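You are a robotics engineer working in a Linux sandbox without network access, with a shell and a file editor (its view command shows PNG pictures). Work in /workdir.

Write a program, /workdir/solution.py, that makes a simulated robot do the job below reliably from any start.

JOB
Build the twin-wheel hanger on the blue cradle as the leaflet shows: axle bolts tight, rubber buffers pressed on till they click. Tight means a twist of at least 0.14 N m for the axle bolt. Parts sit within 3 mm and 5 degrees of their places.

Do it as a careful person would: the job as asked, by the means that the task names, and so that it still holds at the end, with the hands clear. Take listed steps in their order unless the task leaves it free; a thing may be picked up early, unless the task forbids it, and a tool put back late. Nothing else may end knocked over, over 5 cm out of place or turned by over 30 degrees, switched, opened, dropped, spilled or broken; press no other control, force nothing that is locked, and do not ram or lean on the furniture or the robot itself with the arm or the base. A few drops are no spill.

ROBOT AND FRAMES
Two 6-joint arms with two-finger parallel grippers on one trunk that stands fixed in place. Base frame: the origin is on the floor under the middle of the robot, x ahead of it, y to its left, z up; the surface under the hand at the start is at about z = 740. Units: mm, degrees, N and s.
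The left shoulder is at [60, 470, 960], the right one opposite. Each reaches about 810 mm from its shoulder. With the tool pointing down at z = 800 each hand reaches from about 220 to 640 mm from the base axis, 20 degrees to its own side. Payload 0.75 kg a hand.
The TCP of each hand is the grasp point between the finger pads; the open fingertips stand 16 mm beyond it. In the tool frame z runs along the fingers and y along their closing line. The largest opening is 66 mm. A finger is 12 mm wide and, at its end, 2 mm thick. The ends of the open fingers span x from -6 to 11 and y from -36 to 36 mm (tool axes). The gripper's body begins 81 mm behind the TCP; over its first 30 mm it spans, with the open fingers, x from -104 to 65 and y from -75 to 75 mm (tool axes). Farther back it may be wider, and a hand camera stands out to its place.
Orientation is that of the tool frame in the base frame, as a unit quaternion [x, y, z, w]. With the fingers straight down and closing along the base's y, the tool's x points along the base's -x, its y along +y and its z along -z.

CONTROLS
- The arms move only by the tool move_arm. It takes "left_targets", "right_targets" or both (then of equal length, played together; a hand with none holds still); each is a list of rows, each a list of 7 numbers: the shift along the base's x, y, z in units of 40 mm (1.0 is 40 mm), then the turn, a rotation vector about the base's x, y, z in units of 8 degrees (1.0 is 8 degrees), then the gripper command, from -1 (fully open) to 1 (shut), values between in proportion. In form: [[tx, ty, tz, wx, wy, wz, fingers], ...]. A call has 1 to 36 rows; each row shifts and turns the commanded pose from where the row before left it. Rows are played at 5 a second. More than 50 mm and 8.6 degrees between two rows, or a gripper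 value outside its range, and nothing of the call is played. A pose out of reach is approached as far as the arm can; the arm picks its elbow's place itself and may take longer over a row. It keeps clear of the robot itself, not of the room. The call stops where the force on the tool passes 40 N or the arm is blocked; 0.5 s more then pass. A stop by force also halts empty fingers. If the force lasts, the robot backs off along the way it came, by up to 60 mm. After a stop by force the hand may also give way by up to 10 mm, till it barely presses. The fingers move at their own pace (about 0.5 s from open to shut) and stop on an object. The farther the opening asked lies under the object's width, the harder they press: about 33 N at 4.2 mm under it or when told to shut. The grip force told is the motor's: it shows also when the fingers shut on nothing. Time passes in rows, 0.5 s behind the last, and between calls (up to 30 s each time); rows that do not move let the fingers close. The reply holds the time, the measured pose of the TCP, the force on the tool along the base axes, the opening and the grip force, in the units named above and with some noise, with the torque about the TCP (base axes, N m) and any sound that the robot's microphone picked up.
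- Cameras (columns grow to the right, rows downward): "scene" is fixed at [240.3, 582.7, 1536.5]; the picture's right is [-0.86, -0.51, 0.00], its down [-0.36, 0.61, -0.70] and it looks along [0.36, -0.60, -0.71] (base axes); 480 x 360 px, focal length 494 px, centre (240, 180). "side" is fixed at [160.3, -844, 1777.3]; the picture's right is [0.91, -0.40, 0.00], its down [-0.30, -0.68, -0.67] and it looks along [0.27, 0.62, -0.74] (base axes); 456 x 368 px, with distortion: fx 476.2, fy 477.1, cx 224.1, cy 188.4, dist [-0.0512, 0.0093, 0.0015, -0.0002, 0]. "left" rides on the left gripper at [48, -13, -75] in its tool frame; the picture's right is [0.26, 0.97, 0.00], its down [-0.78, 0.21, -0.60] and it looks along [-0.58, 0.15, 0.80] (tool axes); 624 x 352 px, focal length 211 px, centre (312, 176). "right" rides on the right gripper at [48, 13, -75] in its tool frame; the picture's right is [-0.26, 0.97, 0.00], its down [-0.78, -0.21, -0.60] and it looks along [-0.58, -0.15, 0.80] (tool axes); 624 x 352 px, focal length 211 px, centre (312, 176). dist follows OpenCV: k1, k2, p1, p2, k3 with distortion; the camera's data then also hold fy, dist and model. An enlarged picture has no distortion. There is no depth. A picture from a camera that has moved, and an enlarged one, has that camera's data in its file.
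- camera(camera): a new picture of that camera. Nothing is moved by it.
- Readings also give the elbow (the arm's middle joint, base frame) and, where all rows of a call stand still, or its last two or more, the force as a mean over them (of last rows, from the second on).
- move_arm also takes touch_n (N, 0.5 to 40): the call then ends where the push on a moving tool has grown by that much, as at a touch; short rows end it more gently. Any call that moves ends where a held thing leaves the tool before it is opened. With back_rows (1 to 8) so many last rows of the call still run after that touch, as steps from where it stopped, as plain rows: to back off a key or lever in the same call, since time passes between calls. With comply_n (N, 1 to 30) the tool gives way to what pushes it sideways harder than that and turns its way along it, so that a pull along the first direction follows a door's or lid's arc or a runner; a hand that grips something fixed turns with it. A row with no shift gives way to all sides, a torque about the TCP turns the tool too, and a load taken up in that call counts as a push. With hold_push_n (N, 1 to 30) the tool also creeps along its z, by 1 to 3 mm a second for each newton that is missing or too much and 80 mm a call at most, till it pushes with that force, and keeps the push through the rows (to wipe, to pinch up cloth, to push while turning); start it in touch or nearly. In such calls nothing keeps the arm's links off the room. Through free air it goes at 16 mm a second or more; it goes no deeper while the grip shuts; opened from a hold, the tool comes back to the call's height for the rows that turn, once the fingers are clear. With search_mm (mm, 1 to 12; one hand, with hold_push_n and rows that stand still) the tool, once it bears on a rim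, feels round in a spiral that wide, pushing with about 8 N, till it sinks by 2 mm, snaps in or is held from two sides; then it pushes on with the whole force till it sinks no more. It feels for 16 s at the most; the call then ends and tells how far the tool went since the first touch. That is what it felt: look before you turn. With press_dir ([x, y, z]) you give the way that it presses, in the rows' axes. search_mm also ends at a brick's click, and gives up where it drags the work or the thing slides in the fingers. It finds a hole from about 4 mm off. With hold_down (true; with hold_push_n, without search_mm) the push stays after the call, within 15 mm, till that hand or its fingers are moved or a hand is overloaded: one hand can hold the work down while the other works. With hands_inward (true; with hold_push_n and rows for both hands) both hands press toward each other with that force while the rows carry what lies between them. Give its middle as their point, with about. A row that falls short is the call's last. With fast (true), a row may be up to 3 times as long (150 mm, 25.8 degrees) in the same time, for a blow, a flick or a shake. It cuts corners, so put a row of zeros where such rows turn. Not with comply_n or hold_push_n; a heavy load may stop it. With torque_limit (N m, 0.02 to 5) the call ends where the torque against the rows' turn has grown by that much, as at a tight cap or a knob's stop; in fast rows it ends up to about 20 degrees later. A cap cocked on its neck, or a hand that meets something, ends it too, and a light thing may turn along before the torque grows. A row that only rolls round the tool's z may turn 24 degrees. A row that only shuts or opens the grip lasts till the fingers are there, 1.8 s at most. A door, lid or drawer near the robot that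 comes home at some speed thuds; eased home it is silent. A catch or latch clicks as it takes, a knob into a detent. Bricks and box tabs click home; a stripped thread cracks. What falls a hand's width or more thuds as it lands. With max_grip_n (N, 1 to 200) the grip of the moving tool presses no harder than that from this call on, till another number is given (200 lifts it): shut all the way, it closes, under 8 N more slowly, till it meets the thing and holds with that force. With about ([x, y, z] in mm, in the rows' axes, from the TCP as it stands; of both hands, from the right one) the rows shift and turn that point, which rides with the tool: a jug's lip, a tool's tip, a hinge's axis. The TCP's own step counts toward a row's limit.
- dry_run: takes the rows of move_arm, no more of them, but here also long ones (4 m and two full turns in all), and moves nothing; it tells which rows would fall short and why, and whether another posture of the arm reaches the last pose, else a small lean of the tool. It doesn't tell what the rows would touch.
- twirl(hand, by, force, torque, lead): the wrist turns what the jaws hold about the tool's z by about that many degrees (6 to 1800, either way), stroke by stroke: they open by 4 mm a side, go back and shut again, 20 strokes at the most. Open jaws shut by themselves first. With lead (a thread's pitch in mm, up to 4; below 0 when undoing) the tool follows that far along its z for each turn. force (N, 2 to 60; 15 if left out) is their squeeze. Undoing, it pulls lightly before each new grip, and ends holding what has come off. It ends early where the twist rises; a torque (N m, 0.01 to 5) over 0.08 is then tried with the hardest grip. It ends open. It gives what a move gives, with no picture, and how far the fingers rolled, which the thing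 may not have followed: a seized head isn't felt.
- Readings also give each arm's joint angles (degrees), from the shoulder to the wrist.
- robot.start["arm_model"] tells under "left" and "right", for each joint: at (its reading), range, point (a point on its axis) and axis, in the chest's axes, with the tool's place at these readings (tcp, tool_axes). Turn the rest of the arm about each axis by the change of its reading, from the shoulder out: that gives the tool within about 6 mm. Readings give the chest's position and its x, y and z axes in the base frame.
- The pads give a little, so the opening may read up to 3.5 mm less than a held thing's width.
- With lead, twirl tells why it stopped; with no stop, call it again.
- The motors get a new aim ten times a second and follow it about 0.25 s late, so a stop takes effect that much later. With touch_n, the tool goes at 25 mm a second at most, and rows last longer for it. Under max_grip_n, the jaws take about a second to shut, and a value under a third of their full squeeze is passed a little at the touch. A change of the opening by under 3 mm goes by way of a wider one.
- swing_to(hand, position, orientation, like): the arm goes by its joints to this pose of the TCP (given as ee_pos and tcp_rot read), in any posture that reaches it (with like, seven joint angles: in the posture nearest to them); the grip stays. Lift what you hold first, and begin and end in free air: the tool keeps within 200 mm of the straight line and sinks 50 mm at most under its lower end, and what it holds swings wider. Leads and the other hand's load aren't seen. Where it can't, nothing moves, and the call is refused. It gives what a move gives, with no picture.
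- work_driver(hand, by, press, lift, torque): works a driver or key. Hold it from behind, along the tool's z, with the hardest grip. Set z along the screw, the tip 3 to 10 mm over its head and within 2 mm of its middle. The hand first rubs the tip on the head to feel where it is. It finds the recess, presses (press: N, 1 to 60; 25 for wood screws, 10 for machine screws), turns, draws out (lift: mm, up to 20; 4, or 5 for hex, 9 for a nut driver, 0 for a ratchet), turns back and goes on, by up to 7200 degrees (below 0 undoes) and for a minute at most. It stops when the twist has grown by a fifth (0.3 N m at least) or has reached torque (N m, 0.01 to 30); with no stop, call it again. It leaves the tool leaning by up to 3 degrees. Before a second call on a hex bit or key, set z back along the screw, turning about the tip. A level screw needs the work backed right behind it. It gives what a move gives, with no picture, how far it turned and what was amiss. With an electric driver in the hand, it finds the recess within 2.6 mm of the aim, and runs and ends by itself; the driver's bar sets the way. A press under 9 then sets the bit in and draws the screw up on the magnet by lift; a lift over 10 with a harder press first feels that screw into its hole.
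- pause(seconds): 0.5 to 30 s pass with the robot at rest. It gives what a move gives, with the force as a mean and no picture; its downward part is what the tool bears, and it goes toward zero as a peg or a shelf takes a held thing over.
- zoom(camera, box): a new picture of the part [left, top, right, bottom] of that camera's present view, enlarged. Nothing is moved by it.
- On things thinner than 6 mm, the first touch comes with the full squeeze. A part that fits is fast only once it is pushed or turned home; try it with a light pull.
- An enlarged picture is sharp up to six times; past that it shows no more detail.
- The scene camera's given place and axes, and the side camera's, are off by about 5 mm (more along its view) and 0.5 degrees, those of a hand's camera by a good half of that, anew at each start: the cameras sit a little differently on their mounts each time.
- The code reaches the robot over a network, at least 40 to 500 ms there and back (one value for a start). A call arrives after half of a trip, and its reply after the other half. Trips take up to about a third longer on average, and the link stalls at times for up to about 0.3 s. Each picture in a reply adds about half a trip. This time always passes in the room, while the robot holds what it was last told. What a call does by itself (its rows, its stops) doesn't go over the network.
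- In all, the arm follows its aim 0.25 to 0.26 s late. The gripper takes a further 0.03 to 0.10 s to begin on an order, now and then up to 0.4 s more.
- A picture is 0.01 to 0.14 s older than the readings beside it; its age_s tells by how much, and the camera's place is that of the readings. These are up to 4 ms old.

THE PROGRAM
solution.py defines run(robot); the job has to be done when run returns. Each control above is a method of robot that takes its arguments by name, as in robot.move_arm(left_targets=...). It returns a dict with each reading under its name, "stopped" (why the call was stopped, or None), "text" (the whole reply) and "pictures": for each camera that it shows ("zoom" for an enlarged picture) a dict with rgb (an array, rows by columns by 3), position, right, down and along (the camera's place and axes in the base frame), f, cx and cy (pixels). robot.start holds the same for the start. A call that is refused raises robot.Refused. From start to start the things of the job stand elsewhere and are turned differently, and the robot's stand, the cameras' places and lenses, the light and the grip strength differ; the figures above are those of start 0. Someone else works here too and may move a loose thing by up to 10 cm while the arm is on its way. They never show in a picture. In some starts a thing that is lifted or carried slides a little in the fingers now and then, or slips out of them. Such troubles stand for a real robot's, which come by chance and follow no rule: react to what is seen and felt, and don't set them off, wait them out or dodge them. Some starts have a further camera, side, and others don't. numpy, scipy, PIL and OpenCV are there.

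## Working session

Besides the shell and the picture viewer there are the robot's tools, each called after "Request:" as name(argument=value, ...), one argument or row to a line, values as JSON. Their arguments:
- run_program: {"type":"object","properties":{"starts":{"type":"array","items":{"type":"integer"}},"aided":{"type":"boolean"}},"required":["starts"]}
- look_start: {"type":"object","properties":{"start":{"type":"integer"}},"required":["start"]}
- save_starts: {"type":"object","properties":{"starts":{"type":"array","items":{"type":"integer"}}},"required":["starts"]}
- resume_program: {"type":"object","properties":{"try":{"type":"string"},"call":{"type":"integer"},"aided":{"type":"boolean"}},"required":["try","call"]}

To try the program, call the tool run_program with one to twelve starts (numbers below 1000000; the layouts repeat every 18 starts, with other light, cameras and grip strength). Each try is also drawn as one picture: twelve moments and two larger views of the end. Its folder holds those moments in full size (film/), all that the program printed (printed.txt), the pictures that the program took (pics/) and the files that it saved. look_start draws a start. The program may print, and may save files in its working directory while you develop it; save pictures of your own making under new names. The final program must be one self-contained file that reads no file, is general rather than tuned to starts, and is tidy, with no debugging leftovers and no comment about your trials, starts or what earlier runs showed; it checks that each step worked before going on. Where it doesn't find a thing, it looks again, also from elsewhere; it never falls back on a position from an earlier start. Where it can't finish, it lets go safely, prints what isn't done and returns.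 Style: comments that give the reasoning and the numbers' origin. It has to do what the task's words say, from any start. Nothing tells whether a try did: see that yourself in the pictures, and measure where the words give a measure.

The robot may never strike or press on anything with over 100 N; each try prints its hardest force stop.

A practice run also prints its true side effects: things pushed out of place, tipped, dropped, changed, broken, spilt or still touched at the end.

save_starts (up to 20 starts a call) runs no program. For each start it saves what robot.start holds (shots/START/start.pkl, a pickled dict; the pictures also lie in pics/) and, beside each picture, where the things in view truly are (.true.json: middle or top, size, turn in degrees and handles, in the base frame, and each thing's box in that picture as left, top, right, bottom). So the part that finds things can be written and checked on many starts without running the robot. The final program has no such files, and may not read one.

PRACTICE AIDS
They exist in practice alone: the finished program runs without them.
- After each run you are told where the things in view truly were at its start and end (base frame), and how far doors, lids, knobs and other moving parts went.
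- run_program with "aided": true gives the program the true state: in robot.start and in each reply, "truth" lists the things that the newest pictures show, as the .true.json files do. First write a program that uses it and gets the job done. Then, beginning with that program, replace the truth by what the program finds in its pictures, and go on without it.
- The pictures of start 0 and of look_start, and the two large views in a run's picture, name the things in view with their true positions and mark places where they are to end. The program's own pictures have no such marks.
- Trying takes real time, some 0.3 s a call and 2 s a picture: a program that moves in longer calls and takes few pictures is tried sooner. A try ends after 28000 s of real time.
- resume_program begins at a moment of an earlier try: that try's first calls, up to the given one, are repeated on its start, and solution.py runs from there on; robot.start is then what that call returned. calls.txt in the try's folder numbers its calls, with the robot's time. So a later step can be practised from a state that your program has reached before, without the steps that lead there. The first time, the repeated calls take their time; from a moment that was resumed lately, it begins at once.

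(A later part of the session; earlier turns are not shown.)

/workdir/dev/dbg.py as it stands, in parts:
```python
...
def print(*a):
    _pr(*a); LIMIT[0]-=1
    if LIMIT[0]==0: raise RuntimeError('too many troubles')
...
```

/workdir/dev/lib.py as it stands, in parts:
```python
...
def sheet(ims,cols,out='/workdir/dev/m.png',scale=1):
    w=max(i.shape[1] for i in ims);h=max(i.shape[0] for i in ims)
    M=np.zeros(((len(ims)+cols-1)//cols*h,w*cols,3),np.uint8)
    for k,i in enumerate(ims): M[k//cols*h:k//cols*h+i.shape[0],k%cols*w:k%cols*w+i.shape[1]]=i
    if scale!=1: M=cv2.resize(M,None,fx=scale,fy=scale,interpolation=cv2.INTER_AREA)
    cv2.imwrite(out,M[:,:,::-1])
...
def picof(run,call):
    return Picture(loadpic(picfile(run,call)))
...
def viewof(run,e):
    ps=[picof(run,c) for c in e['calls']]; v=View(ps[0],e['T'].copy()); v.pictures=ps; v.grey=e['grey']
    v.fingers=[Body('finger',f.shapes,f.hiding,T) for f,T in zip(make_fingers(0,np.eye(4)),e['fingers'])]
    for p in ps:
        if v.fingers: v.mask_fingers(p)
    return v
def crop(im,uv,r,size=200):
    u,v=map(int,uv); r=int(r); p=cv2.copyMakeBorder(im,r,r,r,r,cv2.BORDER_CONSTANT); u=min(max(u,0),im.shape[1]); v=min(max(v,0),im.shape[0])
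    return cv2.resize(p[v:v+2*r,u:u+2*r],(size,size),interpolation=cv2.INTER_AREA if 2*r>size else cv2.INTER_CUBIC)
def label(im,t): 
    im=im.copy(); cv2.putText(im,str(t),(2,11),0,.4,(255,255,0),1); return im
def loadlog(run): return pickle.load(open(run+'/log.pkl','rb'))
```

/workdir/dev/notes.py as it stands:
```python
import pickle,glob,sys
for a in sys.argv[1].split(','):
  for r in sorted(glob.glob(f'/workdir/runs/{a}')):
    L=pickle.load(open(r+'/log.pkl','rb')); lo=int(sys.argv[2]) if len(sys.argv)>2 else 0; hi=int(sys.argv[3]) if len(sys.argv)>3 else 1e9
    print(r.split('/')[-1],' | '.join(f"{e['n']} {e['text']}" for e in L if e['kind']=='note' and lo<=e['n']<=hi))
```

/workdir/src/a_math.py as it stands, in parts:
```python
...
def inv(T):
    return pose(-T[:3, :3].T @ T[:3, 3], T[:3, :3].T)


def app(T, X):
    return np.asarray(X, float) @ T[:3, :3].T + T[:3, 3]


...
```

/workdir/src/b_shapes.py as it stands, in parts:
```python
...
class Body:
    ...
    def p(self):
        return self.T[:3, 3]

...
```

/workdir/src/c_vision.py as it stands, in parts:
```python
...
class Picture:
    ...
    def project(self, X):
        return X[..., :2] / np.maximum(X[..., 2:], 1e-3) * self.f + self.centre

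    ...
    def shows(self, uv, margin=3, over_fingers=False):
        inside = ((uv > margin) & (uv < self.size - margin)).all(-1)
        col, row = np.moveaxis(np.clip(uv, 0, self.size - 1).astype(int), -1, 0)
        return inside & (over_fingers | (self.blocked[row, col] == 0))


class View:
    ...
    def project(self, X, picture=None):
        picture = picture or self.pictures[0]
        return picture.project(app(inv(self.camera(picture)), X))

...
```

```bash
cd /workdir && cat dev/srch.py; cat > dev/drops.py <<'E'
exec(open('/workdir/dev/lib.py').read())
for r in sorted(glob.glob('/workdir/runs/'+sys.argv[1])):
    L=loadlog(r); truths=[e for e in L if e['kind']=='truth']; N=[e for e in L if e['kind']=='note']
    for i,e in enumerate(N):
        if e['text'].startswith('DROP'):
            name=e['text'].split()[1]
            if len(sys.argv)>2 and name not in sys.argv[2].split(','): continue
            a=[t for t in truths if t['n']<e['n']][-1]['truth']; b=[t for t in truths if t['n']>=e['n']+2][0]
            ca=[t['centre'] for t in a]
            s=[(t['centre'],t['tilt']) for t in b['truth'] if t['centre'] not in ca and name in t['name']]
            nxt=[x for x in N[i+1:] if x['text'].startswith((name+' l',name+' r',name+' N','SKIP',name+' off','stands'))]
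            ids=[x for x in N[i+1:] if x['text'].startswith('identify '+name) and nxt and x['n']<=nxt[0]['n']]
            print(r[-3:],e['n'],name,' '.join(f'{int(x)}' for x in s[0][0])+f' t{s[0][1]}' if s else '?', '->',nxt[0]['n']-e['n'] if nxt else '',nxt[0]['text'][:32] if nxt else '','|',' '.join(ids[-1]['text'].split(']',1)[1].split()) if ids else '')
E
python3 dev/drops.py '032*' washer,bolt
```

```text
# offline search: srch.py RUN name from to  -> replays the lookouts of a run with the zooms that exist
exec(open('/workdir/dev/lib.py').read())
note=lambda *a:print('      ',*a)
run=glob.glob('/workdir/runs/'+sys.argv[1])[0]; name=sys.argv[2]; a,b=int(sys.argv[3]),int(sys.argv[4]); L=loadlog(run)
def bench(S):
    B=Bench.__new__(Bench); B.cradle,B.frame,B.rest,B.board=make_cradle(),make_frame(),make_rest(),make_board(); B.loose=[];B.built=[];B.mistaken=[]
    for d in S:
        if d['name'] in('cradle','frame','rest','board'): getattr(B,d['name']).T=d['T']
    B.built=[B.frame]
    for d in S:
        if d['name'] in PART_NAMES:
            p=mkbody(d); (B.built if any(norm(p.p-B.seat(p.name,s)[:3,3])<5 for s in(1,-1)) else B.loose).append(p)
    return B
class FakeArm:
    def enlarge(s,view,centre,radius):
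        wide=view.pictures[0]; uv=view.project(centre); best=None
        for c in range(wide.call+1,wide.call+14):
            try: p=picof(run,c)
            except KeyError: break
            if p.f<wide.f*1.05: break
            u=view.project(centre,p); d=norm((u-p.size/2)/p.size)
            if d<0.25 and (best is None or d<best[0]): best=d,p
        if best: view.pictures.append(best[1]); view.mask_fingers(best[1])
        else: print('       (no zoom)')
tr=None
for e in L:
    if e['kind']=='truth': tr=e['truth']
    if e['kind']=='fit' and e['by']=='orient' and a<=e['n']<=b:
        v=viewof(run,e); v.pictures[0].call=e['calls'][0]; B=bench(e['bodies']+e['scene']); B.lost_at=np.array([480,0,812.]); t0=time.time()
        print(e['n'],v.p,[(t['centre'],t['tilt']) for t in tr if name in t['name']],'known',[p.middle for p in B.loose+B.built if p.name==name])
        B.scan(FakeArm(),v,[name]); print('       time',round(time.time()-t0,1))
198 463 washer 495 -195 761 t0 -> 9 washer r (-35, 'flat') 9.6  | 0.86 [ 481.5 -201. 761.7] 0
198 485 washer 525 -142 750 t103 -> 45 washer r (-50, 'top') 12.6  | 0.8 [ 509. -144.9 755. ] 78
198 574 bolt 529 -123 760 t65 -> 59 bolt r (-55, 'top') 8.2  | 0.4 [726.9 -35.2 749.3] 80
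198 651 bolt 582 37 790 t56 -> 10 stands 0.41 [-0.  -0.8  4.1] | 
200 502 washer 456 -25 750 t73 -> 65 washer l (-40, 'top') 5.3  | 0.38 [726.2 260.8 740.9] 0
200 579 washer 458 -88 761 t180 -> 66 washer l (-35, 'flat') 10.5  | 0.31 [725.2 253.2 741.2] 0
200 763 bolt 377 -199 747 t80 -> 14 bolt r (90, 'pinch') 12.5 stage | 1.13 [ 381.2 -199.3 747.6] 80
200 793 bolt 594 -184 747 t80 -> 14 bolt r (90, 'pinch') 12.4 stage | 0.81 [ 597.8 -186.2 747.5] 80
202 691 washer 425 -136 741 t180 -> 10 washer r (-30, 'flat') 12.3  | 0.9 [ 416.1 -147.7 740.7] 0
202 844 bolt 322 -105 747 t80 -> 10 bolt r (-85, 'shank') 9.5 stage | 1.07 [ 312.3 -117.5 747.5] 80
202 869 bolt 338 -94 756 t109 -> 11 bolt r (-60, 'top') 9.3  | 0.77 [ 323.4 -105.8 747.2] 80
205 791 bolt 380 142 763 t80 -> 38 bolt l (-55, 'top') 5.8  | 0.72 [376.6 131.5 765.2] 77
205 898 bolt 239 190 747 t80 -> 9 bolt l (-55, 'top') 5.5  | 0.96 [239.4 177.5 747.4] 80
207 528 washer 408 -188 741 t180 -> 9 washer r (-30, 'flat') 11.6  | 1.0 [ 405.5 -176.4 740.5] 0
207 586 washer 459 -243 761 t0 -> 10 washer r (-15, 'flat') 7.8  | 1.0 [ 457.2 -232.2 759.8] 0
207 652 bolt 560 -164 747 t80 -> 9 bolt r (90, 'pinch') 12.2 stage | 1.04 [ 557.7 -152.7 747.4] 80
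207 672 bolt 461 -118 764 t64 -> 78 bolt r (90, 'pinch') 11.8 stage | 0.42 [ 391.2 -595.1 749.3] 80
208 667 washer 482 -8 757 t0 -> 12 washer l (-30, 'flat') 9.1  | 0.83 [483.5 10.6 756.9] 0
208 691 washer 572 82 783 t28 -> 70 washer r (-20, 'top') 14.1 stage | 0.24 [ 734.2 -451.7 741.2] 0
208 882 bolt 485 -6 763 t80 -> 22 bolt l (-55, 'top') 5.4  | 0.72 [485.6 13.9 763.8] 80
208 917 bolt 428 -67 747 t80 -> 11 bolt l (-50, 'top') 6.5  | 0.95 [429.2 -47.4 747. ] 80
210 449 washer 485 137 762 t0 -> 10 washer l (-5, 'top') 4.5  | 1.0 [471.5 138.8 760.8] 0
210 476 washer 519 143 784 t27 -> 59 washer r (-25, 'top') 12.8 stage | 0.28 [ 770.4 -598.2 741.1] 0
210 673 bolt 659 44 747 t80 -> 32 bolt None None inf  | 0.86 [645.2 47.7 748.3] 80
212 603 washer 517 9 741 t0 -> 12 washer l (-20, 'flat') 11.7  | 0.81 [509.2 5.7 740.9] 0
212 649 washer 626 173 741 t180 -> 10 washer l (-25, 'flat') 9.7  | 0.8 [618.5 169.9 740.8] 0
212 799 bolt 412 183 763 t77 -> 62 bolt l (-55, 'top') 8.7  | 0.71 [404.6 180.9 761.6] 82
213 528 washer 426 38 757 t0 -> 11 washer l (-15, 'flat') 7.4  | 1.0 [415.4 64.1 756.9] 0
213 596 washer 509 -6 760 t165 -> 13 washer l (-35, 'flat') 10.4  | 0.95 [499.2 19.5 757. ] 0
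213 681 bolt 429 33 763 t80 -> 21 bolt l (-55, 'top') 6.0  | 0.71 [416.4 59.4 763.9] 81
213 719 bolt 473 133 768 t80 -> 9 stands 0.41 [-1.5  0.5  3.1] | 
215 595 washer 455 -79 749 t55 -> 63 SKIP lay on the right washer | 0.4 [ 405.3 -573.8 741.1] 0
215 702 bolt 571 235 747 t80 -> 9 stands 0.38 [-1.3  1.5  0.1] | 
215 741 bolt 340 209 747 t80 -> 13 bolt l (-50, 'top') 5.8  | 1.06 [344.7 207.8 747.6] 80
```

```bash
cd /workdir && cat dev/lib.py | head -60; cat src/c_vision.py
```

```text
import glob as _g
for _f in sorted(_g.glob('/workdir/src/[a-y]_*.py')): exec(compile(open(_f).read(),_f,'exec'))
import json,pickle,glob,sys,time
np.set_printoptions(precision=2,suppress=True,linewidth=200)
def loadpic(png):
    d=json.load(open(png[:-4]+'.json')); d['rgb']=cv2.imread(png)[:,:,::-1].copy(); return d
def overlay(view,pic,bodies,scene=(),s=1):
    im=cv2.resize(pic.rgb,None,fx=s,fy=s,interpolation=cv2.INTER_CUBIC).copy()
    for b in bodies:
        e=Edges(view,pic,b,list(bodies)+list(scene))
        if not len(e): continue
        pl,cl=e.peaks(3); ok=((abs(pl)<1.3)&(cl>.25)).any(1)
        for (u,v),k in zip(e.uv*s,ok): cv2.circle(im,(int(u),int(v)),0 if s==1 else 1,(0,255,0) if k else (255,0,255),-1)
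    return im
def sheet(ims,cols,out='/workdir/dev/m.png',scale=1):
    w=max(i.shape[1] for i in ims);h=max(i.shape[0] for i in ims)
    M=np.zeros(((len(ims)+cols-1)//cols*h,w*cols,3),np.uint8)
    for k,i in enumerate(ims): M[k//cols*h:k//cols*h+i.shape[0],k%cols*w:k%cols*w+i.shape[1]]=i
    if scale!=1: M=cv2.resize(M,None,fx=scale,fy=scale,interpolation=cv2.INTER_AREA)
    cv2.imwrite(out,M[:,:,::-1])
def mkbody(d):
    n=d['name']
    if n=='finger':
        mkbody.k=1-getattr(mkbody,'k',1); b=make_fingers(0,np.eye(4))[mkbody.k]; b.T=d['T'].copy(); return b
    b={'cradle':make_cradle,'frame':make_frame,'board':make_board,'rest':make_rest}.get(n,lambda:Part(n))(); b.T=d['T'].copy(); b.held=d.get('held',False); return b
def picof(run,call):
    return Picture(loadpic(picfile(run,call)))
@lru_cache
def _picmap(run):
    calls=[int(l.split()[0]) for l in open(run+'/calls.txt') if len(l.split())>3 and l.split()[0].isdigit() and l.split()[3] in('camera','zoom')]
    files=sorted((f for f in glob.glob(run+'/pics/*.png') if not f.split('/')[-1].startswith('000')),key=lambda f:int(f.split('/')[-1].split('_')[0]))
    return dict(zip(calls[::-1],files[::-1]))
def picfile(run,call): return _picmap(run)[call]
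def viewof(run,e):
    ps=[picof(run,c) for c in e['calls']]; v=View(ps[0],e['T'].copy()); v.pictures=ps; v.grey=e['grey']
    v.fingers=[Body('finger',f.shapes,f.hiding,T) for f,T in zip(make_fingers(0,np.eye(4)),e['fingers'])]
    for p in ps:
        if v.fingers: v.mask_fingers(p)
    return v
def crop(im,uv,r,size=200):
    u,v=map(int,uv); r=int(r); p=cv2.copyMakeBorder(im,r,r,r,r,cv2.BORDER_CONSTANT); u=min(max(u,0),im.shape[1]); v=min(max(v,0),im.shape[0])
    return cv2.resize(p[v:v+2*r,u:u+2*r],(size,size),interpolation=cv2.INTER_AREA if 2*r>size else cv2.INTER_CUBIC)
def label(im,t): 
    im=im.copy(); cv2.putText(im,str(t),(2,11),0,.4,(255,255,0),1); return im
def loadlog(run): return pickle.load(open(run+'/log.pkl','rb'))


# ----------------------------------------------------------------------------------------------
# Pictures, and fitting the outlines of known shapes to the edges in them
# ----------------------------------------------------------------------------------------------

def tones(rgb):
    """Log brightness and two log colour ratios: their steps don't change with light or colour cast."""
    r, g, b = np.moveaxis(np.log(np.asarray(rgb, np.float32) + 14), -1, 0)
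    return np.stack([(r + 2 * g + b) / 4, 1.4 * (r - b), 1.4 * (r + b - 2 * g)], -1)


def contrast_table():
    """For each inner and outer material the direction of the step across their edge; 0 if unknown."""
    t = tones(list(COLOURS.values())) * [0.5, 1, 1]
    table = unit(t[None] - t[:, None])
    steel = MATERIAL['steel']
    for other, name in enumerate(COLOURS):
        if name in ('blue', 'wood', 'brass', 'red'):
            table[steel, other, 0] = table[other, steel, 0] = 0
        elif name not in ('black', 'hole'):       # bright steel mirrors both light and dark
            table[steel, other] = table[other, steel] = 0
    return unit(table)


CONTRAST = contrast_table()
FAINT, CLEAR = 0.012, 0.05      # edge strengths (log units a pixel): above the grain, and beyond doubt


class Picture:
    def __init__(self, data):
        self.rgb = np.ascontiguousarray(data['rgb'])
        self.f, self.centre = data['f'], np.array([data['cx'], data['cy']])
        self.size = np.array(self.rgb.shape[1::-1])
        u, _, vt = np.linalg.svd(np.array([data['right'], data['down'], data['along']], float).T)
        self.read = pose(data['position'], u @ vt)      # the camera's pose as the motors tell it
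        self.tones = tones(cv2.GaussianBlur(self.rgb.astype(np.float32), (0, 0), 0.7))
        self.blocked = np.zeros(self.rgb.shape[:2], np.uint8)

    def project(self, X):
        return X[..., :2] / np.maximum(X[..., 2:], 1e-3) * self.f + self.centre

    def rays(self, uv):
        n = (np.asarray(uv, float) - self.centre) / self.f
        return unit(np.concatenate([n, np.ones_like(n[..., :1])], -1))

    def sample(self, image, uv):
        uv = (uv - 0.5).astype(np.float32)
        return cv2.remap(image, uv[..., 0], uv[..., 1], cv2.INTER_LINEAR, borderMode=cv2.BORDER_REPLICATE)

    def shows(self, uv, margin=3, over_fingers=False):
        inside = ((uv > margin) & (uv < self.size - margin)).all(-1)
        col, row = np.moveaxis(np.clip(uv, 0, self.size - 1).astype(int), -1, 0)
        return inside & (over_fingers | (self.blocked[row, col] == 0))


class View:
    """Pictures that one camera took at rest. T is the best guess of that camera's true pose."""

    def __init__(self, picture, T):
        self.pictures, self.T, self.read = [picture], T, picture.read
        self.fingers = []       # posed in the camera's frame

    @property
    def p(self):
        return self.T[:3, 3]

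    def camera(self, picture):
        return self.T @ inv(self.read) @ picture.read

    def mask_fingers(self, picture):
        step = 4
        uv = np.stack(np.meshgrid(*[np.arange(step / 2, n, step) for n in picture.size]), -1)
        depth, _ = cast(self.fingers, np.zeros(3), picture.rays(uv.reshape(-1, 2)))
        mask = cv2.resize(np.isfinite(depth).reshape(uv.shape[:2]).astype(np.uint8), picture.rgb.shape[1::-1],
                          interpolation=cv2.INTER_NEAREST)
        picture.blocked = cv2.dilate(mask, np.ones((2 * step + 1, 2 * step + 1), np.uint8))

    def project(self, X, picture=None):
        picture = picture or self.pictures[0]
        return picture.project(app(inv(self.camera(picture)), X))

    def on_plane(self, uv, z, picture=None):
        picture = picture or self.pictures[0]
        C = self.camera(picture)
        rays = picture.rays(uv) @ C[:3, :3].T
        return C[:3, 3] + rays * ((z - C[2, 3]) / np.minimum(rays[..., 2], -1e-3))[..., None]


class Edges:
    """The visible outline points of one body in one picture."""

    def __init__(self, view, picture, body, scene, spacing=5.0):
        self.view, self.picture, self.body = view, picture, body
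        C = view.camera(picture)
        eye = C[:3, 3]
        X, D, index = body.outline(eye, float(np.clip(spacing * norm(body.p - eye) / picture.f, 0.5, 6)))
        Xc = app(inv(C), X)
        uv = picture.project(Xc)
        keep = (Xc[:, 2] > 15) & picture.shows(uv, 3, body.held)
        X, D, Xc, uv, index = X[keep], D[keep], Xc[keep], uv[keep], index[keep]
        run = unit(picture.project(Xc + 0.1 * D @ C[:3, :3]) - uv)
        normal = np.c_[-run[:, 1], run[:, 0]]
        # A ray just inside and one just outside the edge tell if it is hidden, and what lies behind it.
        distance = norm(Xc, axis=1)
        side = normal * (0.15 * picture.f / distance)[:, None]
        fingers = [Body(f.name, f.shapes, f.hiding, view.T @ f.T) for f in view.fingers if body.held]
        depth, material = cast([body] + [b for b in scene if b is not body] + fingers, eye,
                               picture.rays(np.r_[uv - side, uv + side]) @ C[:3, :3].T)
        (inside, outside), (inner, outer) = depth.reshape(2, -1), material.reshape(2, -1)
        own = np.array([s.material for s in body.shapes])[index]
        creases = np.array([getattr(s, 'creases', False) for s in body.shapes])[index]
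        keep = (np.minimum(inside, outside) > distance - 1.5) & (inner == own) & ((outer != own) | creases)
        self.X, self.uv, self.normal, self.index = X[keep], uv[keep], normal[keep], index[keep]
        self.local = app(inv(body.T), self.X)
        self.contrast = CONTRAST[own[keep], outer[keep]]
        self.by_brightness = ~self.contrast.any(1) | (own[keep] == MATERIAL['brass'])       # glare washes brass out

    def __len__(self):
        return len(self.X)

    def profile(self, reach):
        """Strength of an edge of the expected kind at each pixel step across the outline, and the brightness there."""
        steps = np.arange(-reach - 1, reach + 2.0)
        uv = self.uv[:, None] + steps[:, None] * self.normal[:, None]
        run = np.c_[self.normal[:, 1], -self.normal[:, 0]][:, None]
        values = sum(self.picture.sample(self.picture.tones, uv + k * run) for k in (-1.3, 0, 1.3)) / 3
        slope = (values[:, 2:] - values[:, :-2]) / 2
        strength = np.maximum((slope * self.contrast[:, None]).sum(2), abs(slope[..., 0]) * self.by_brightness[:, None])
        return strength * self.picture.shows(uv[:, 1:-1], 1, self.body.held), np.exp(values[:, 1:-1, 0])

    def peaks(self, reach):
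        """The edges in each profile: their places to a fraction of a pixel, and how clear each is. The place
        is taken from the plain brightness, as its logarithm pulls a blurred edge toward the darker side."""
        strength, brightness = self.profile(reach)
        slope, strength = strength * brightness, strength[:, 1:-1]
        left, mid, right = slope[:, :-2], slope[:, 1:-1], slope[:, 2:]
        is_peak = (mid > left) & (mid >= right) & (strength > FAINT)
        place = np.arange(1 - reach, reach) + 0.5 * (left - right) / np.minimum(left - 2 * mid + right, -1e-9) * is_peak
        return place, is_peak * strength / (strength + CLEAR)

    def jacobian(self, freedom):
        """Pixels across the outline for a standard deviation of each of the freedom's six moves."""
        sign = sum(1 if thing is self.body else -1 if thing is self.view else 0 for thing in freedom.things)
        if sign == 0:
            return np.zeros((len(self), 6))
        C = self.view.camera(self.picture)
        Xc = app(inv(C), self.X)
        g = np.c_[self.normal, -(self.normal * Xc[:, :2]).sum(1) / Xc[:, 2]] * self.picture.f / Xc[:, 2:] @ C[:3, :3].T
        F = freedom.frame
        return sign * np.c_[g @ F[:3, :3], np.cross(self.X - F[:3, 3], g) @ F[:3, :3] * RAD] @ freedom.root


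class Freedom:
    """Bodies or views that may move as one, by 3 shifts and 3 turns in a frame's axes. Sigma gives six
    standard deviations or their covariance; after a fit, doubt is the covariance that is left."""

    def __init__(self, things, sigma, frame=None):
        self.things = things if isinstance(things, list) else [things]
        self.doubt = np.diag(np.maximum(sigma, 1e-4) ** 2) if np.ndim(sigma) == 1 else sigma
        self.root = np.linalg.cholesky(self.doubt)
        self.frame = pose(self.things[0].p) if frame is None else frame.copy()
        self.steps = np.zeros(6)        # how far it has moved, in standard deviations

    @property
    def moved(self):
        return self.root @ self.steps

    def move(self, steps):
        step = self.root @ steps
        shift = self.frame[:3, :3] @ step[:3]
        motion = pose(shift) @ about(self.frame[:3, 3], rot(self.frame[:3, :3] @ step[3:]))
        for thing in self.things:
            thing.T = motion @ thing.T
        self.frame[:3, 3] += shift
        self.steps = self.steps + steps


def stacked(edges, freedoms):
    return np.vstack([np.hstack([e.jacobian(f) for f in freedoms]) for e in edges])


def search(edges, freedoms, reach):
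    """Cross-entropy search for the move that lays the most outline on edges, far from the first guess."""
    moved = np.concatenate([f.steps for f in freedoms])
    J = stacked(edges, freedoms)
    strength = np.vstack([e.profile(reach)[0] for e in edges])
    thin = slice(None, None, len(J) // 300 + 1)
    J, strength = J[thin].astype(np.float32), strength[thin]
    strength = np.pad(strength ** 2 / (strength ** 2 + CLEAR ** 2), ((0, 0), (1, 1))).astype(np.float32)
    rng, rows = np.random.default_rng(0), np.arange(len(J))
    draws = rng.normal(size=(3000, len(moved))) - moved
    draws[0] = 0
    for slack in np.geomspace(max(reach / 8, 1.5), 1.0, 7):
        width = 2 * int(slack / 2) + 1
        wide = cv2.GaussianBlur(cv2.dilate(strength, np.ones((1, width))), (2 * int(2 * slack) + 1, 1), slack * 0.7)
        columns = np.clip(np.rint(draws.astype(np.float32) @ J.T) + reach + 1, 0, 2 * reach + 2).astype(int)
        score = wide[rows, columns].mean(1) - 0.003 * ((draws + moved) ** 2).sum(1)
        best = draws[np.argsort(-score)[:30]]
        # New draws round the best ones, scattered so that the outline moves by about the slack.
        scatter = np.linalg.cholesky(np.linalg.inv(J.T @ J / len(J) / (0.6 * slack) ** 2 + 6 * np.eye(len(moved))))
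        draws = np.r_[best, best[rng.integers(0, 30, 900)] + rng.normal(size=(900, len(moved))) @ scatter.T]
    for i, f in enumerate(freedoms):
        f.move(best[0, 6 * i:6 * i + 6])


def fit(views, bodies, freedoms, scene=(), coarse=True):
    """Moves the freedoms till the bodies' outlines lie on the pictures' edges.

    Returns, for each body, the share of its visible outline that was found and the number of points."""
    views = views if isinstance(views, list) else [views]
    scene = list(dict.fromkeys([*bodies, *scene]))

    def outlines():
        found = [Edges(v, p, b, scene) for v in views for p in v.pictures for b in bodies]
        return [e for e in found if len(e)]

    for scale in (2.5, 0.8) if coarse else ():
        edges = outlines()
        if edges:
            spread = norm(stacked(edges, freedoms), axis=1)
            search(edges, freedoms, int(np.clip(scale * np.percentile(spread, 80), 5, 90)))
    result = {b: (0.0, 0) for b in bodies}
    for gate in (5.0, 3.0, 2.0):
        edges = outlines()
        if not edges:
            break
        J = stacked(edges, freedoms)
        place, clear = map(np.vstack, zip(*(e.peaks(8) for e in edges)))
        moved = np.concatenate([f.steps for f in freedoms])
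        step, rows = np.zeros(len(moved)), np.arange(len(J))
        for _ in range(6):
            miss = place - (J @ step)[:, None]
            weight = clear * np.maximum(1 - (miss / gate) ** 2, 0) ** 2
            pick = weight.argmax(1)
            # Neighbouring points share their errors, so each counts as if it were 1.5 pixels unsure.
            w = weight[rows, pick] / 1.5 ** 2
            H = J.T @ (J * w[:, None]) + np.eye(len(moved))
            step = np.linalg.solve(H, J.T @ (w * place[rows, pick]) - moved)
        for i, f in enumerate(freedoms):
            own = slice(6 * i, 6 * i + 6)
            f.move(step[own])
            f.doubt = f.root @ np.linalg.inv(H)[own, own] @ f.root.T
        good = (abs(miss[rows, pick]) < 1.3) & (clear[rows, pick] > 0.25)
        owner = np.concatenate([np.full(len(e), bodies.index(e.body)) for e in edges])
        result = {b: (float(good[owner == i].sum() / max((owner == i).sum(), 1)), int((owner == i).sum()))
                  for i, b in enumerate(bodies)}
    return result
```

```bash
cd /workdir && cat > dev/lost.py <<'E'
# lost.py RUN:name:from:to ... crops round the true place of the lost part in each lookout
exec(open('/workdir/dev/lib.py').read())
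def offset(L):
    m=[e for e in L if e['kind']=='mark' and 'frame' in e['name']][0]
    t=[x for e in L if e['kind']=='truth' and e['n']<=m['n'] for x in e['truth'] if x['name']=='hanger frame'][-1]
    F=m['state']['fixed'][1]; yaw=t['yaw']+90 if 'yaw' in t else 0
    return np.r_[app(F,[-48.5,0,0])[:2]-t['centre'][:2],0]
def lostpart(L,name,a):
    T=[e for e in L if e['kind']=='truth']; before=[t['centre'] for t in [e for e in T if e['n']<a][-1]['truth']]
    return [t for t in [e for e in T if e['n']>=a+2][0]['truth'] if name in t['name'] and t['centre'] not in before][0]
if __name__=='__main__' and len(sys.argv)>1 and ':' in sys.argv[1]:
  ims=[]
  for arg in sys.argv[1:]:
    r,name,a,b=arg.split(':'); run=glob.glob('/workdir/runs/'+r)[0]; L=loadlog(run); a,b=int(a),int(b); X=lostpart(L,name,a)['centre']+offset(L); row=[]
    for e in L:
        if e['kind']=='fit' and e['by']=='orient' and a<=e['n']<=b:
            v=viewof(run,e); p=v.pictures[0]; uv=v.project(X)
            if p.shows(uv) and app(inv(v.T),X)[2]>0:
                best=(p,e['calls'][0])
                for c in range(e['calls'][0]+1,e['calls'][0]+14):
                    try: z=picof(run,c)
                    except KeyError: break
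                    if z.f<p.f*1.05: break
                    if (abs(v.project(X,z)-z.size/2)<z.size*0.35).all(): best=(z,c); break
                z=best[0]; row.append(label(crop(z.rgb,v.project(X,z),40*z.f/app(inv(v.T),X)[2],180),f'{r[-3:]}:{best[1]}'))
    ims+=(row+[np.zeros((180,180,3),np.uint8)]*7)[:7]; print(arg,X)
  sheet(ims,7)
E
python3 dev/lost.py 032_start200:washer:502:570 032_start215:washer:595:660 032_start210:washer:476:535 032_start208:washer:691:761 032_start198:bolt:574:633 032_start207:bolt:672:750 032_start198:bolt:651:720
```

```text
032_start200:washer:502:570 [459.96 -26.11 750.  ]
032_start215:washer:595:660 [458.48 -80.89 749.  ]
032_start210:washer:476:535 [504.65 144.88 784.  ]
032_start208:washer:691:761 [574.16 101.38 783.  ]
032_start198:bolt:574:633 [ 515.62 -128.52  760.  ]
032_start207:bolt:672:750 [ 457.76 -105.45  764.  ]
032_start198:bolt:651:720 [568.62  31.48 790.  ]
```

View /workdir/dev/m.png

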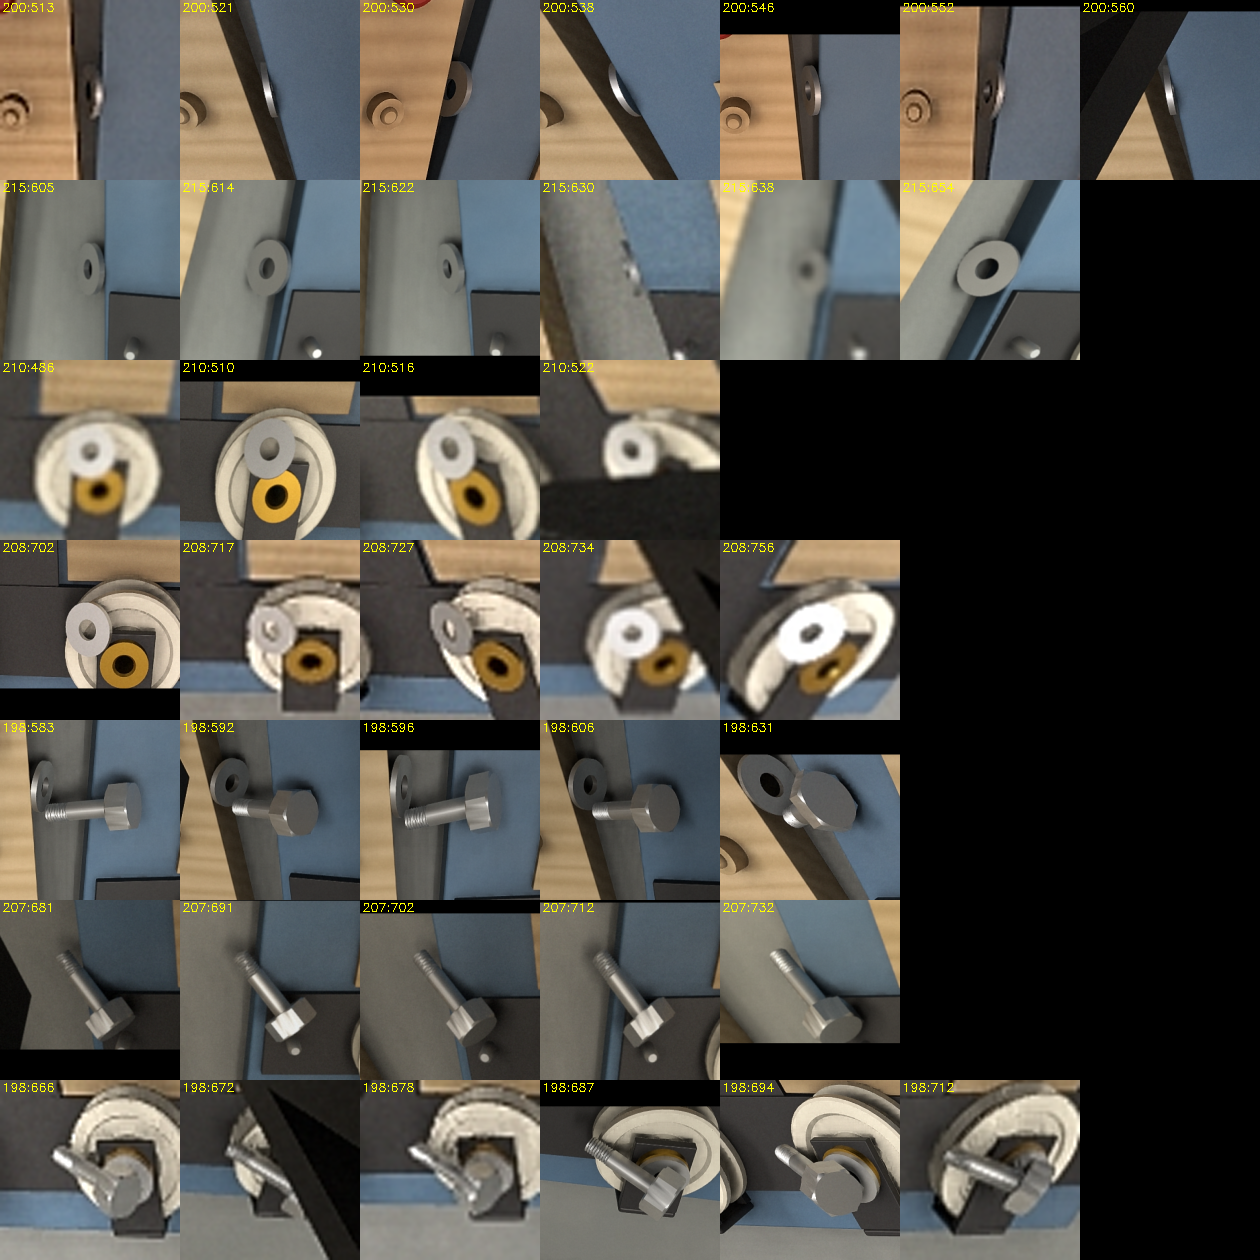

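```bash
cd /workdir && python3 - <<'E'
exec(open('/workdir/dev/lib.py').read())
L=loadlog('/workdir/runs/032_start215')
print([e for e in L if e['kind']=='truth' and e['n']>600][0]['truth'][:4])
E
for a in "215 600 660" "207 675 740" "210 480 525" "198 578 633"; do set -- $a; python3 dev/notes.py 032_start$1 $2 $3 | tr '|' '\n' | grep -E "identify \w+ \[ ?(4[4-9]|5[0-3]).\. +(-1[0-4].|-[6-9].|1[3-5].)\. " ; done; cat src/b_shapes.py
```

```text
[{'name': 'hanger frame', 'centre': [437.0, 49.0, 770.0], 'size': [236.0, 163.0, 28.0], 'yaw': -91.0, 'tilt': 0, 'foot_top_z': [756.0, 783.0]}, {'name': 'nylon wheel', 'centre': [486.0, 98.0, 769.0], 'size': [56.0, 56.0, 18.0], 'yaw': -163.0, 'tilt': 180, 'foot_top_z': [760.0, 778.0]}, {'name': 'brass bush', 'centre': [486.0, 98.0, 773.0], 'size': [22.0, 22.0, 27.0], 'yaw': -140.0, 'tilt': 0, 'foot_top_z': [760.0, 787.0]}, {'name': 'axle washer', 'centre': [485.0, 100.0, 788.0], 'size': [22.0, 22.0, 2.0], 'yaw': -22.0, 'tilt': 0, 'foot_top_z': [787.0, 789.0]}]
 733 identify bolt [ 506. -126.  748.] 0.19 [ 485.2 -153.3  746.1] 80 
 593 identify bolt [518. -84. 762.] 0.24 [513.9 -87.8 767.7] 80 
 607 identify bolt [ 479. -144.  748.] 0.46 [ 476.8 -156.1  747.7] 80 


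# ----------------------------------------------------------------------------------------------
# Shapes: each gives its outline as seen from an eye, where rays hit it and how far points are from it
# ----------------------------------------------------------------------------------------------

# Typical colours. Only the direction of the contrast between two of them is used.
COLOURS = dict(bench=(150, 152, 150), blue=(95, 135, 175), wood=(225, 190, 140), dark=(55, 55, 58),
               brass=(150, 108, 20), red=(175, 45, 40), white=(245, 238, 220), zinc=(205, 205, 208),
               steel=(150, 150, 150), black=(18, 18, 17), hole=(30, 27, 22))
MATERIAL = {name: i for i, name in enumerate(COLOURS)}


def along(a, b, step):
    """Points spread along a straight edge, clear of its corners, with their direction."""
    n = max(1, int(norm(b - a) / step))
    s = (np.arange(n)[:, None] + 0.5) / n
    return a + s * (b - a), np.tile(unit(b - a), (n, 1))


def circle(centre, radius, step):
    a = np.linspace(0, 2 * np.pi, max(12, int(2 * np.pi * radius / step)), endpoint=False)
    out = np.c_[np.cos(a), np.sin(a), 0 * a]
    return centre + radius * out, np.cross(UP, out), out


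class Hull:
    """The convex solid round some corners. With creases, edges between two seen faces count too."""

    def __init__(self, corners, material, creases=False):
        self.corners, self.material, self.creases = np.array(corners, float), MATERIAL[material], creases
        hull = ConvexHull(self.corners)
        planes, face = np.unique(hull.equations.round(5) + 0.0, axis=0, return_inverse=True)
        self.normals, self.offsets, face = planes[:, :3], -planes[:, 3], face.ravel()
        self.edges = []
        for i, triangle in enumerate(hull.simplices):
            for k, j in enumerate(hull.neighbors[i]):
                if face[i] < face[j]:
                    a, b = self.corners[np.delete(triangle, k)]
                    forward = np.cross(b - a, self.corners[triangle[k]] - a) @ self.normals[face[i]] > 0
                    self.edges.append((*((a, b) if forward else (b, a)), face[i], face[j]))

    def outline(self, eye, step):
        """Edges run anticlockwise round the faces that are turned to the eye."""
        front = self.normals @ eye > self.offsets
        return [along(*((a, b) if front[f] else (b, a)), step) for a, b, f, g in self.edges
                if front[f] != front[g] or (self.creases and front[f])]

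    def hit(self, eye, rays):
        slope = rays @ self.normals.T
        slope[abs(slope) < 1e-9] = 1e-9
        t = (self.offsets - self.normals @ eye) / slope
        enter = np.where(slope < 0, t, -np.inf).max(1)
        leave = np.where(slope >= 0, t, np.inf).min(1)
        return np.where((enter < leave) & (enter > 0), enter, np.inf)

    def gap(self, X):
        return (X @ self.normals.T - self.offsets).max(1)


def box(x0, x1, y0, y1, z0, z1, material, creases=False):
    return Hull(list(product((x0, x1), (y0, y1), (z0, z1))), material, creases)


class Cylinder:
    """An upright cylinder; ends tells which of its two rims are sharp enough to be measured."""

    def __init__(self, x, y, radius, z0, z1, material, ends=(True, True), creases=False):
        self.centre, self.radius, self.z0, self.z1 = np.array([x, y, 0.0]), radius, z0, z1
        self.material, self.ends, self.creases = MATERIAL[material], ends, creases

    def outline(self, eye, step):
        edges = []
        for z, sign, sharp in ((self.z0, -1, self.ends[0]), (self.z1, 1, self.ends[1])):
            X, T, out = circle(self.centre + z * UP, self.radius, step)
            wall, face = ((eye - X) * out).sum(1) > 0, sign * (eye[2] - z) > 0
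            keep = ((wall != face) | (self.creases and face)) & sharp
            edges.append((X[keep], T[keep] * (sign if face else -sign)))
        d = (eye - self.centre)[:2]
        if norm(d) > 1.3 * self.radius:
            for sign in (1, -1):
                p = self.centre + rz(heading(d) + sign * np.degrees(np.arccos(self.radius / norm(d))))[:, 0] * self.radius
                edges.append(along(*[p + self.z0 * UP, p + self.z1 * UP][::sign], step))
        return edges

    def hit(self, eye, rays):
        o = (eye - self.centre)[:2]
        a, b = np.maximum((rays[:, :2] ** 2).sum(1), 1e-12), rays[:, :2] @ o
        disc = b * b - a * (o @ o - self.radius ** 2)
        root = np.sqrt(np.maximum(disc, 0))
        tz = (np.array([self.z0, self.z1]) - eye[2]) / np.where(abs(rays[:, 2:]) < 1e-9, 1e-9, rays[:, 2:])
        enter, leave = np.maximum((-b - root) / a, tz.min(1)), np.minimum((-b + root) / a, tz.max(1))
        return np.where((disc > 0) & (enter < leave) & (enter > 0), enter, np.inf)

    def gap(self, X):
        return np.maximum(norm(X[:, :2] - self.centre[:2], axis=1) - self.radius, np.maximum(self.z0 - X[:, 2], X[:, 2] - self.z1))


class Spot:
    """A round mark, such as the mouth of a hole, on a face that looks up (1) or down (-1)."""

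    def __init__(self, x, y, radius, z, material, facing=1):
        self.centre, self.radius, self.material = np.array([x, y, z + 0.02 * facing]), radius, MATERIAL[material]
        self.facing, self.creases = facing, True

    def outline(self, eye, step):
        X, T, _ = circle(self.centre, self.radius, step)
        return [(X, self.facing * T)] if self.facing * (eye[2] - self.centre[2]) > 0 else []

    def hit(self, eye, rays):
        t = self.facing * (self.centre[2] - eye[2]) / np.minimum(self.facing * rays[:, 2], -1e-9)
        inside = norm(eye[:2] + t[:, None] * rays[:, :2] - self.centre[:2], axis=1) < self.radius
        return np.where(inside & (t > 0), t, np.inf)

    def gap(self, X):
        return norm(X - self.centre, axis=1)


class Body:
    """A rigid thing: shapes to be measured, further ones that only hide things, and a pose."""

    def __init__(self, name, shapes, hiding=(), T=None):
        self.name, self.shapes, self.hiding, self.T = name, list(shapes), list(hiding), T
        self.held, self.centre = False, np.zeros(3)

    @property
    def p(self):
        return self.T[:3, 3]

    @property
    def middle(self):
        return app(self.T, self.centre)

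    def outline(self, eye, step):
        local = app(inv(self.T), eye)
        found = [(X, D, np.full(len(X), i)) for i, s in enumerate(self.shapes) for X, D in s.outline(local, step)]
        X, D, index = (np.concatenate(part) for part in zip(*found, (np.zeros((0, 3)), np.zeros((0, 3)), np.zeros(0, int))))
        return app(self.T, X), D @ self.T[:3, :3].T, index

    def gap(self, X):
        """How far the nearest of these points is outside the body (a lower bound; below 0 inside)."""
        local = app(inv(self.T), X)
        return min(shape.gap(local).min() for shape in self.shapes + self.hiding)


def cast(bodies, eye, rays):
    """Distance and material of what each unit ray meets first (the bench if nothing else)."""
    depth, material = np.full(len(rays), np.inf), np.full(len(rays), MATERIAL['bench'])
    for body in bodies:
        local, local_rays = app(inv(body.T), eye), rays @ body.T[:3, :3]
        for shape in body.shapes + body.hiding:
            t = shape.hit(local, local_rays)
            material[t < depth] = shape.material
            depth = np.minimum(depth, t)
    return depth, material
```

```bash
cd /workdir && for a in "215 600 625" "207 675 704" "210 505 512" "198 578 597" "200 526 533"; do set -- $a; python3 dev/notes.py 032_start$1 $2 $3 | tr '|' '\n' | grep identify | awk '{printf "%s;", $0}' | sed 's/identify //g; s/032_start//; s/  */ /g; s/washer//g; s/bolt//g' | cut -c1-900; echo; done
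```

```text
215 605  [447.5 -30. 762. ] 0 ; 606  [416. -30. 762.] 0 ; 607  [365.2 39.3 762. ] 0.15 [369.9 41.6 761.1] 0 ; 608  [614. -15. 756.] 0.12 [623.2 -13.2 740.4] 0 ; 609  [620. 15. 756.] 0.27 [636.7 19.6 741.2] 0 ; 610  [ 488. -243. 756.] 0.06 [ 495.7 -258.4 741.3] 0 ; 611  [632. 87. 756.] 0.22 [648.6 94. 741.1] 0 ; 614  [449. -33. 762.] 0 ; 615  [417.5 -32.5 762. ] 0 ; 616  [ 605. -108. 756.] 0.3 [ 616.1 -101.3 741. ] 0 ; 617  [ 767. -135. 756.] 0.18 [ 783.7 -131.6 740.7] 0 ; 618  [ 620. -459. 756.] 0.25 [ 634.5 -475.1 741.4] 0 ; 619  [ 701. -591. 756.] 0.19 [ 713. -606.7 740.1] 0 ; 622  [432.5 -30. 762. ] 0 ; 623  [401. 1.5 762. ] 0 ; 624  [605. -48. 756.] 0.25 [624.5 -52.2 741.6] 0 ; 625  [611. -15. 756.] 0.21 [630.4 -16.8 741.5] 0;

207 681  [428. -66. 762.] 0.26 [429.5 -69.8 769.1] 80 ; 682  [ 475. -100.3 762. ] 0.5 [467.1 -99.5 766.4] 81 ; 683  [441.5 93. 762. ] 0.47 [443.6 86.6 763. ] 82 ; 684  [ 674. -174. 748.] 0.44 [ 648. -164.1 746.1] 80 ; 685  [704. -78. 748.] 0.34 [688.4 -90.1 746.7] 80 ; 686  [707. -21. 748.] 0.55 [675.7 -17.7 749.3] 80 ; 687  [ 470. -369. 748.] 0.44 [ 474.1 -368.4 747. ] 80 ; 688  [ 512. -372. 748.] 0.46 [ 506.4 -385.8 747.1] 80 ; 691  [471.3 -97.6 762. ] 0.59 [ 459.1 -105.6 766. ] 56 ; 692  [626. 18. 748.] 0.54 [632.9 8.2 749.3] 80 ; 693  [656. -39. 748.] 0.59 [631.8 -21.1 749.4] 80 ; 694  [ 701. -192. 748.] 0.28 [ 661.9 -214.6 746.4] 80 ; 695  [ 389. -384. 748.] 0.37 [ 373.8 -377.6 748.2] 80 ; 696  [341. 246. 748.] 0 ; 697  [ 296. -414. 748.] 0.58 [ 292.7 -415.1 748.1] 80 ; 698  [ 377. -444. 748.] 0.38 [ 369.2 -444.5 747.9] 80 ; 701  [419.8 -62.5 762. ] 0.26 [417.4 -70.1 768. ] 80 ; 702

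210 505  [ 428. -303. 756.] 0.17 [ 433.5 -318. 740.9] 0 ; 506  [ 413. -366. 756.] 0.14 [ 416.4 -382. 740.5] 0 ; 510  [494. 183. 762.] 0 ; 511  [500. -36. 756.] 0 ; 512  [674. -6. 756.] 0.2 [687.6 -10.1 741.1] 0;

198 583  [ 514.6 -114.9 762. ] 0.56 [ 506. -116.4 778.7] 159 ; 584  [ 632. -126. 748.] 0.34 [ 600.6 -133. 747.6] 80 ; 585  [746. -69. 748.] 0.61 [727. -52. 749.3] 80 ; 586  [ 560. -396. 748.] 0.46 [ 568.4 -422.7 747.2] 80 ; 587  [ 476. -396. 748.] 0.37 [ 462.2 -395.7 748.3] 80 ; 588  [ 389. -432. 748.] 0 ; 589  [ 467. -462. 748.] 0.33 [ 457.9 -453.9 748. ] 80 ; 592  [ 515.4 -112.9 762. ] 0.56 [ 503.4 -114.6 780.6] 152 ; 593  [518. -84. 762.] 0.24 [513.9 -87.8 767.7] 80 ; 596  [ 513.8 -115.2 762. ] 0.59 [ 514.5 -127.6 763.8] 81 ; 597  [ 629. -132. 748.] 0.39 [ 599.9 -132.9 747.4] 80;

200 526  [ 446. -309. 756.] 0.22 [ 447.9 -328.7 740.8] 0 ; 530  [459.5 -25.8 762. ] 0 ; 531  [662. -78. 756.] 0.35 [678.3 -70.9 741.3] 0 ; 532  [773. 81. 756.] 0.18 [794.6 90.7 741.1] 0 ; 533  [ 443. -300. 756.] 0.24 [ 447.1 -300.7 740.8] 0;
```

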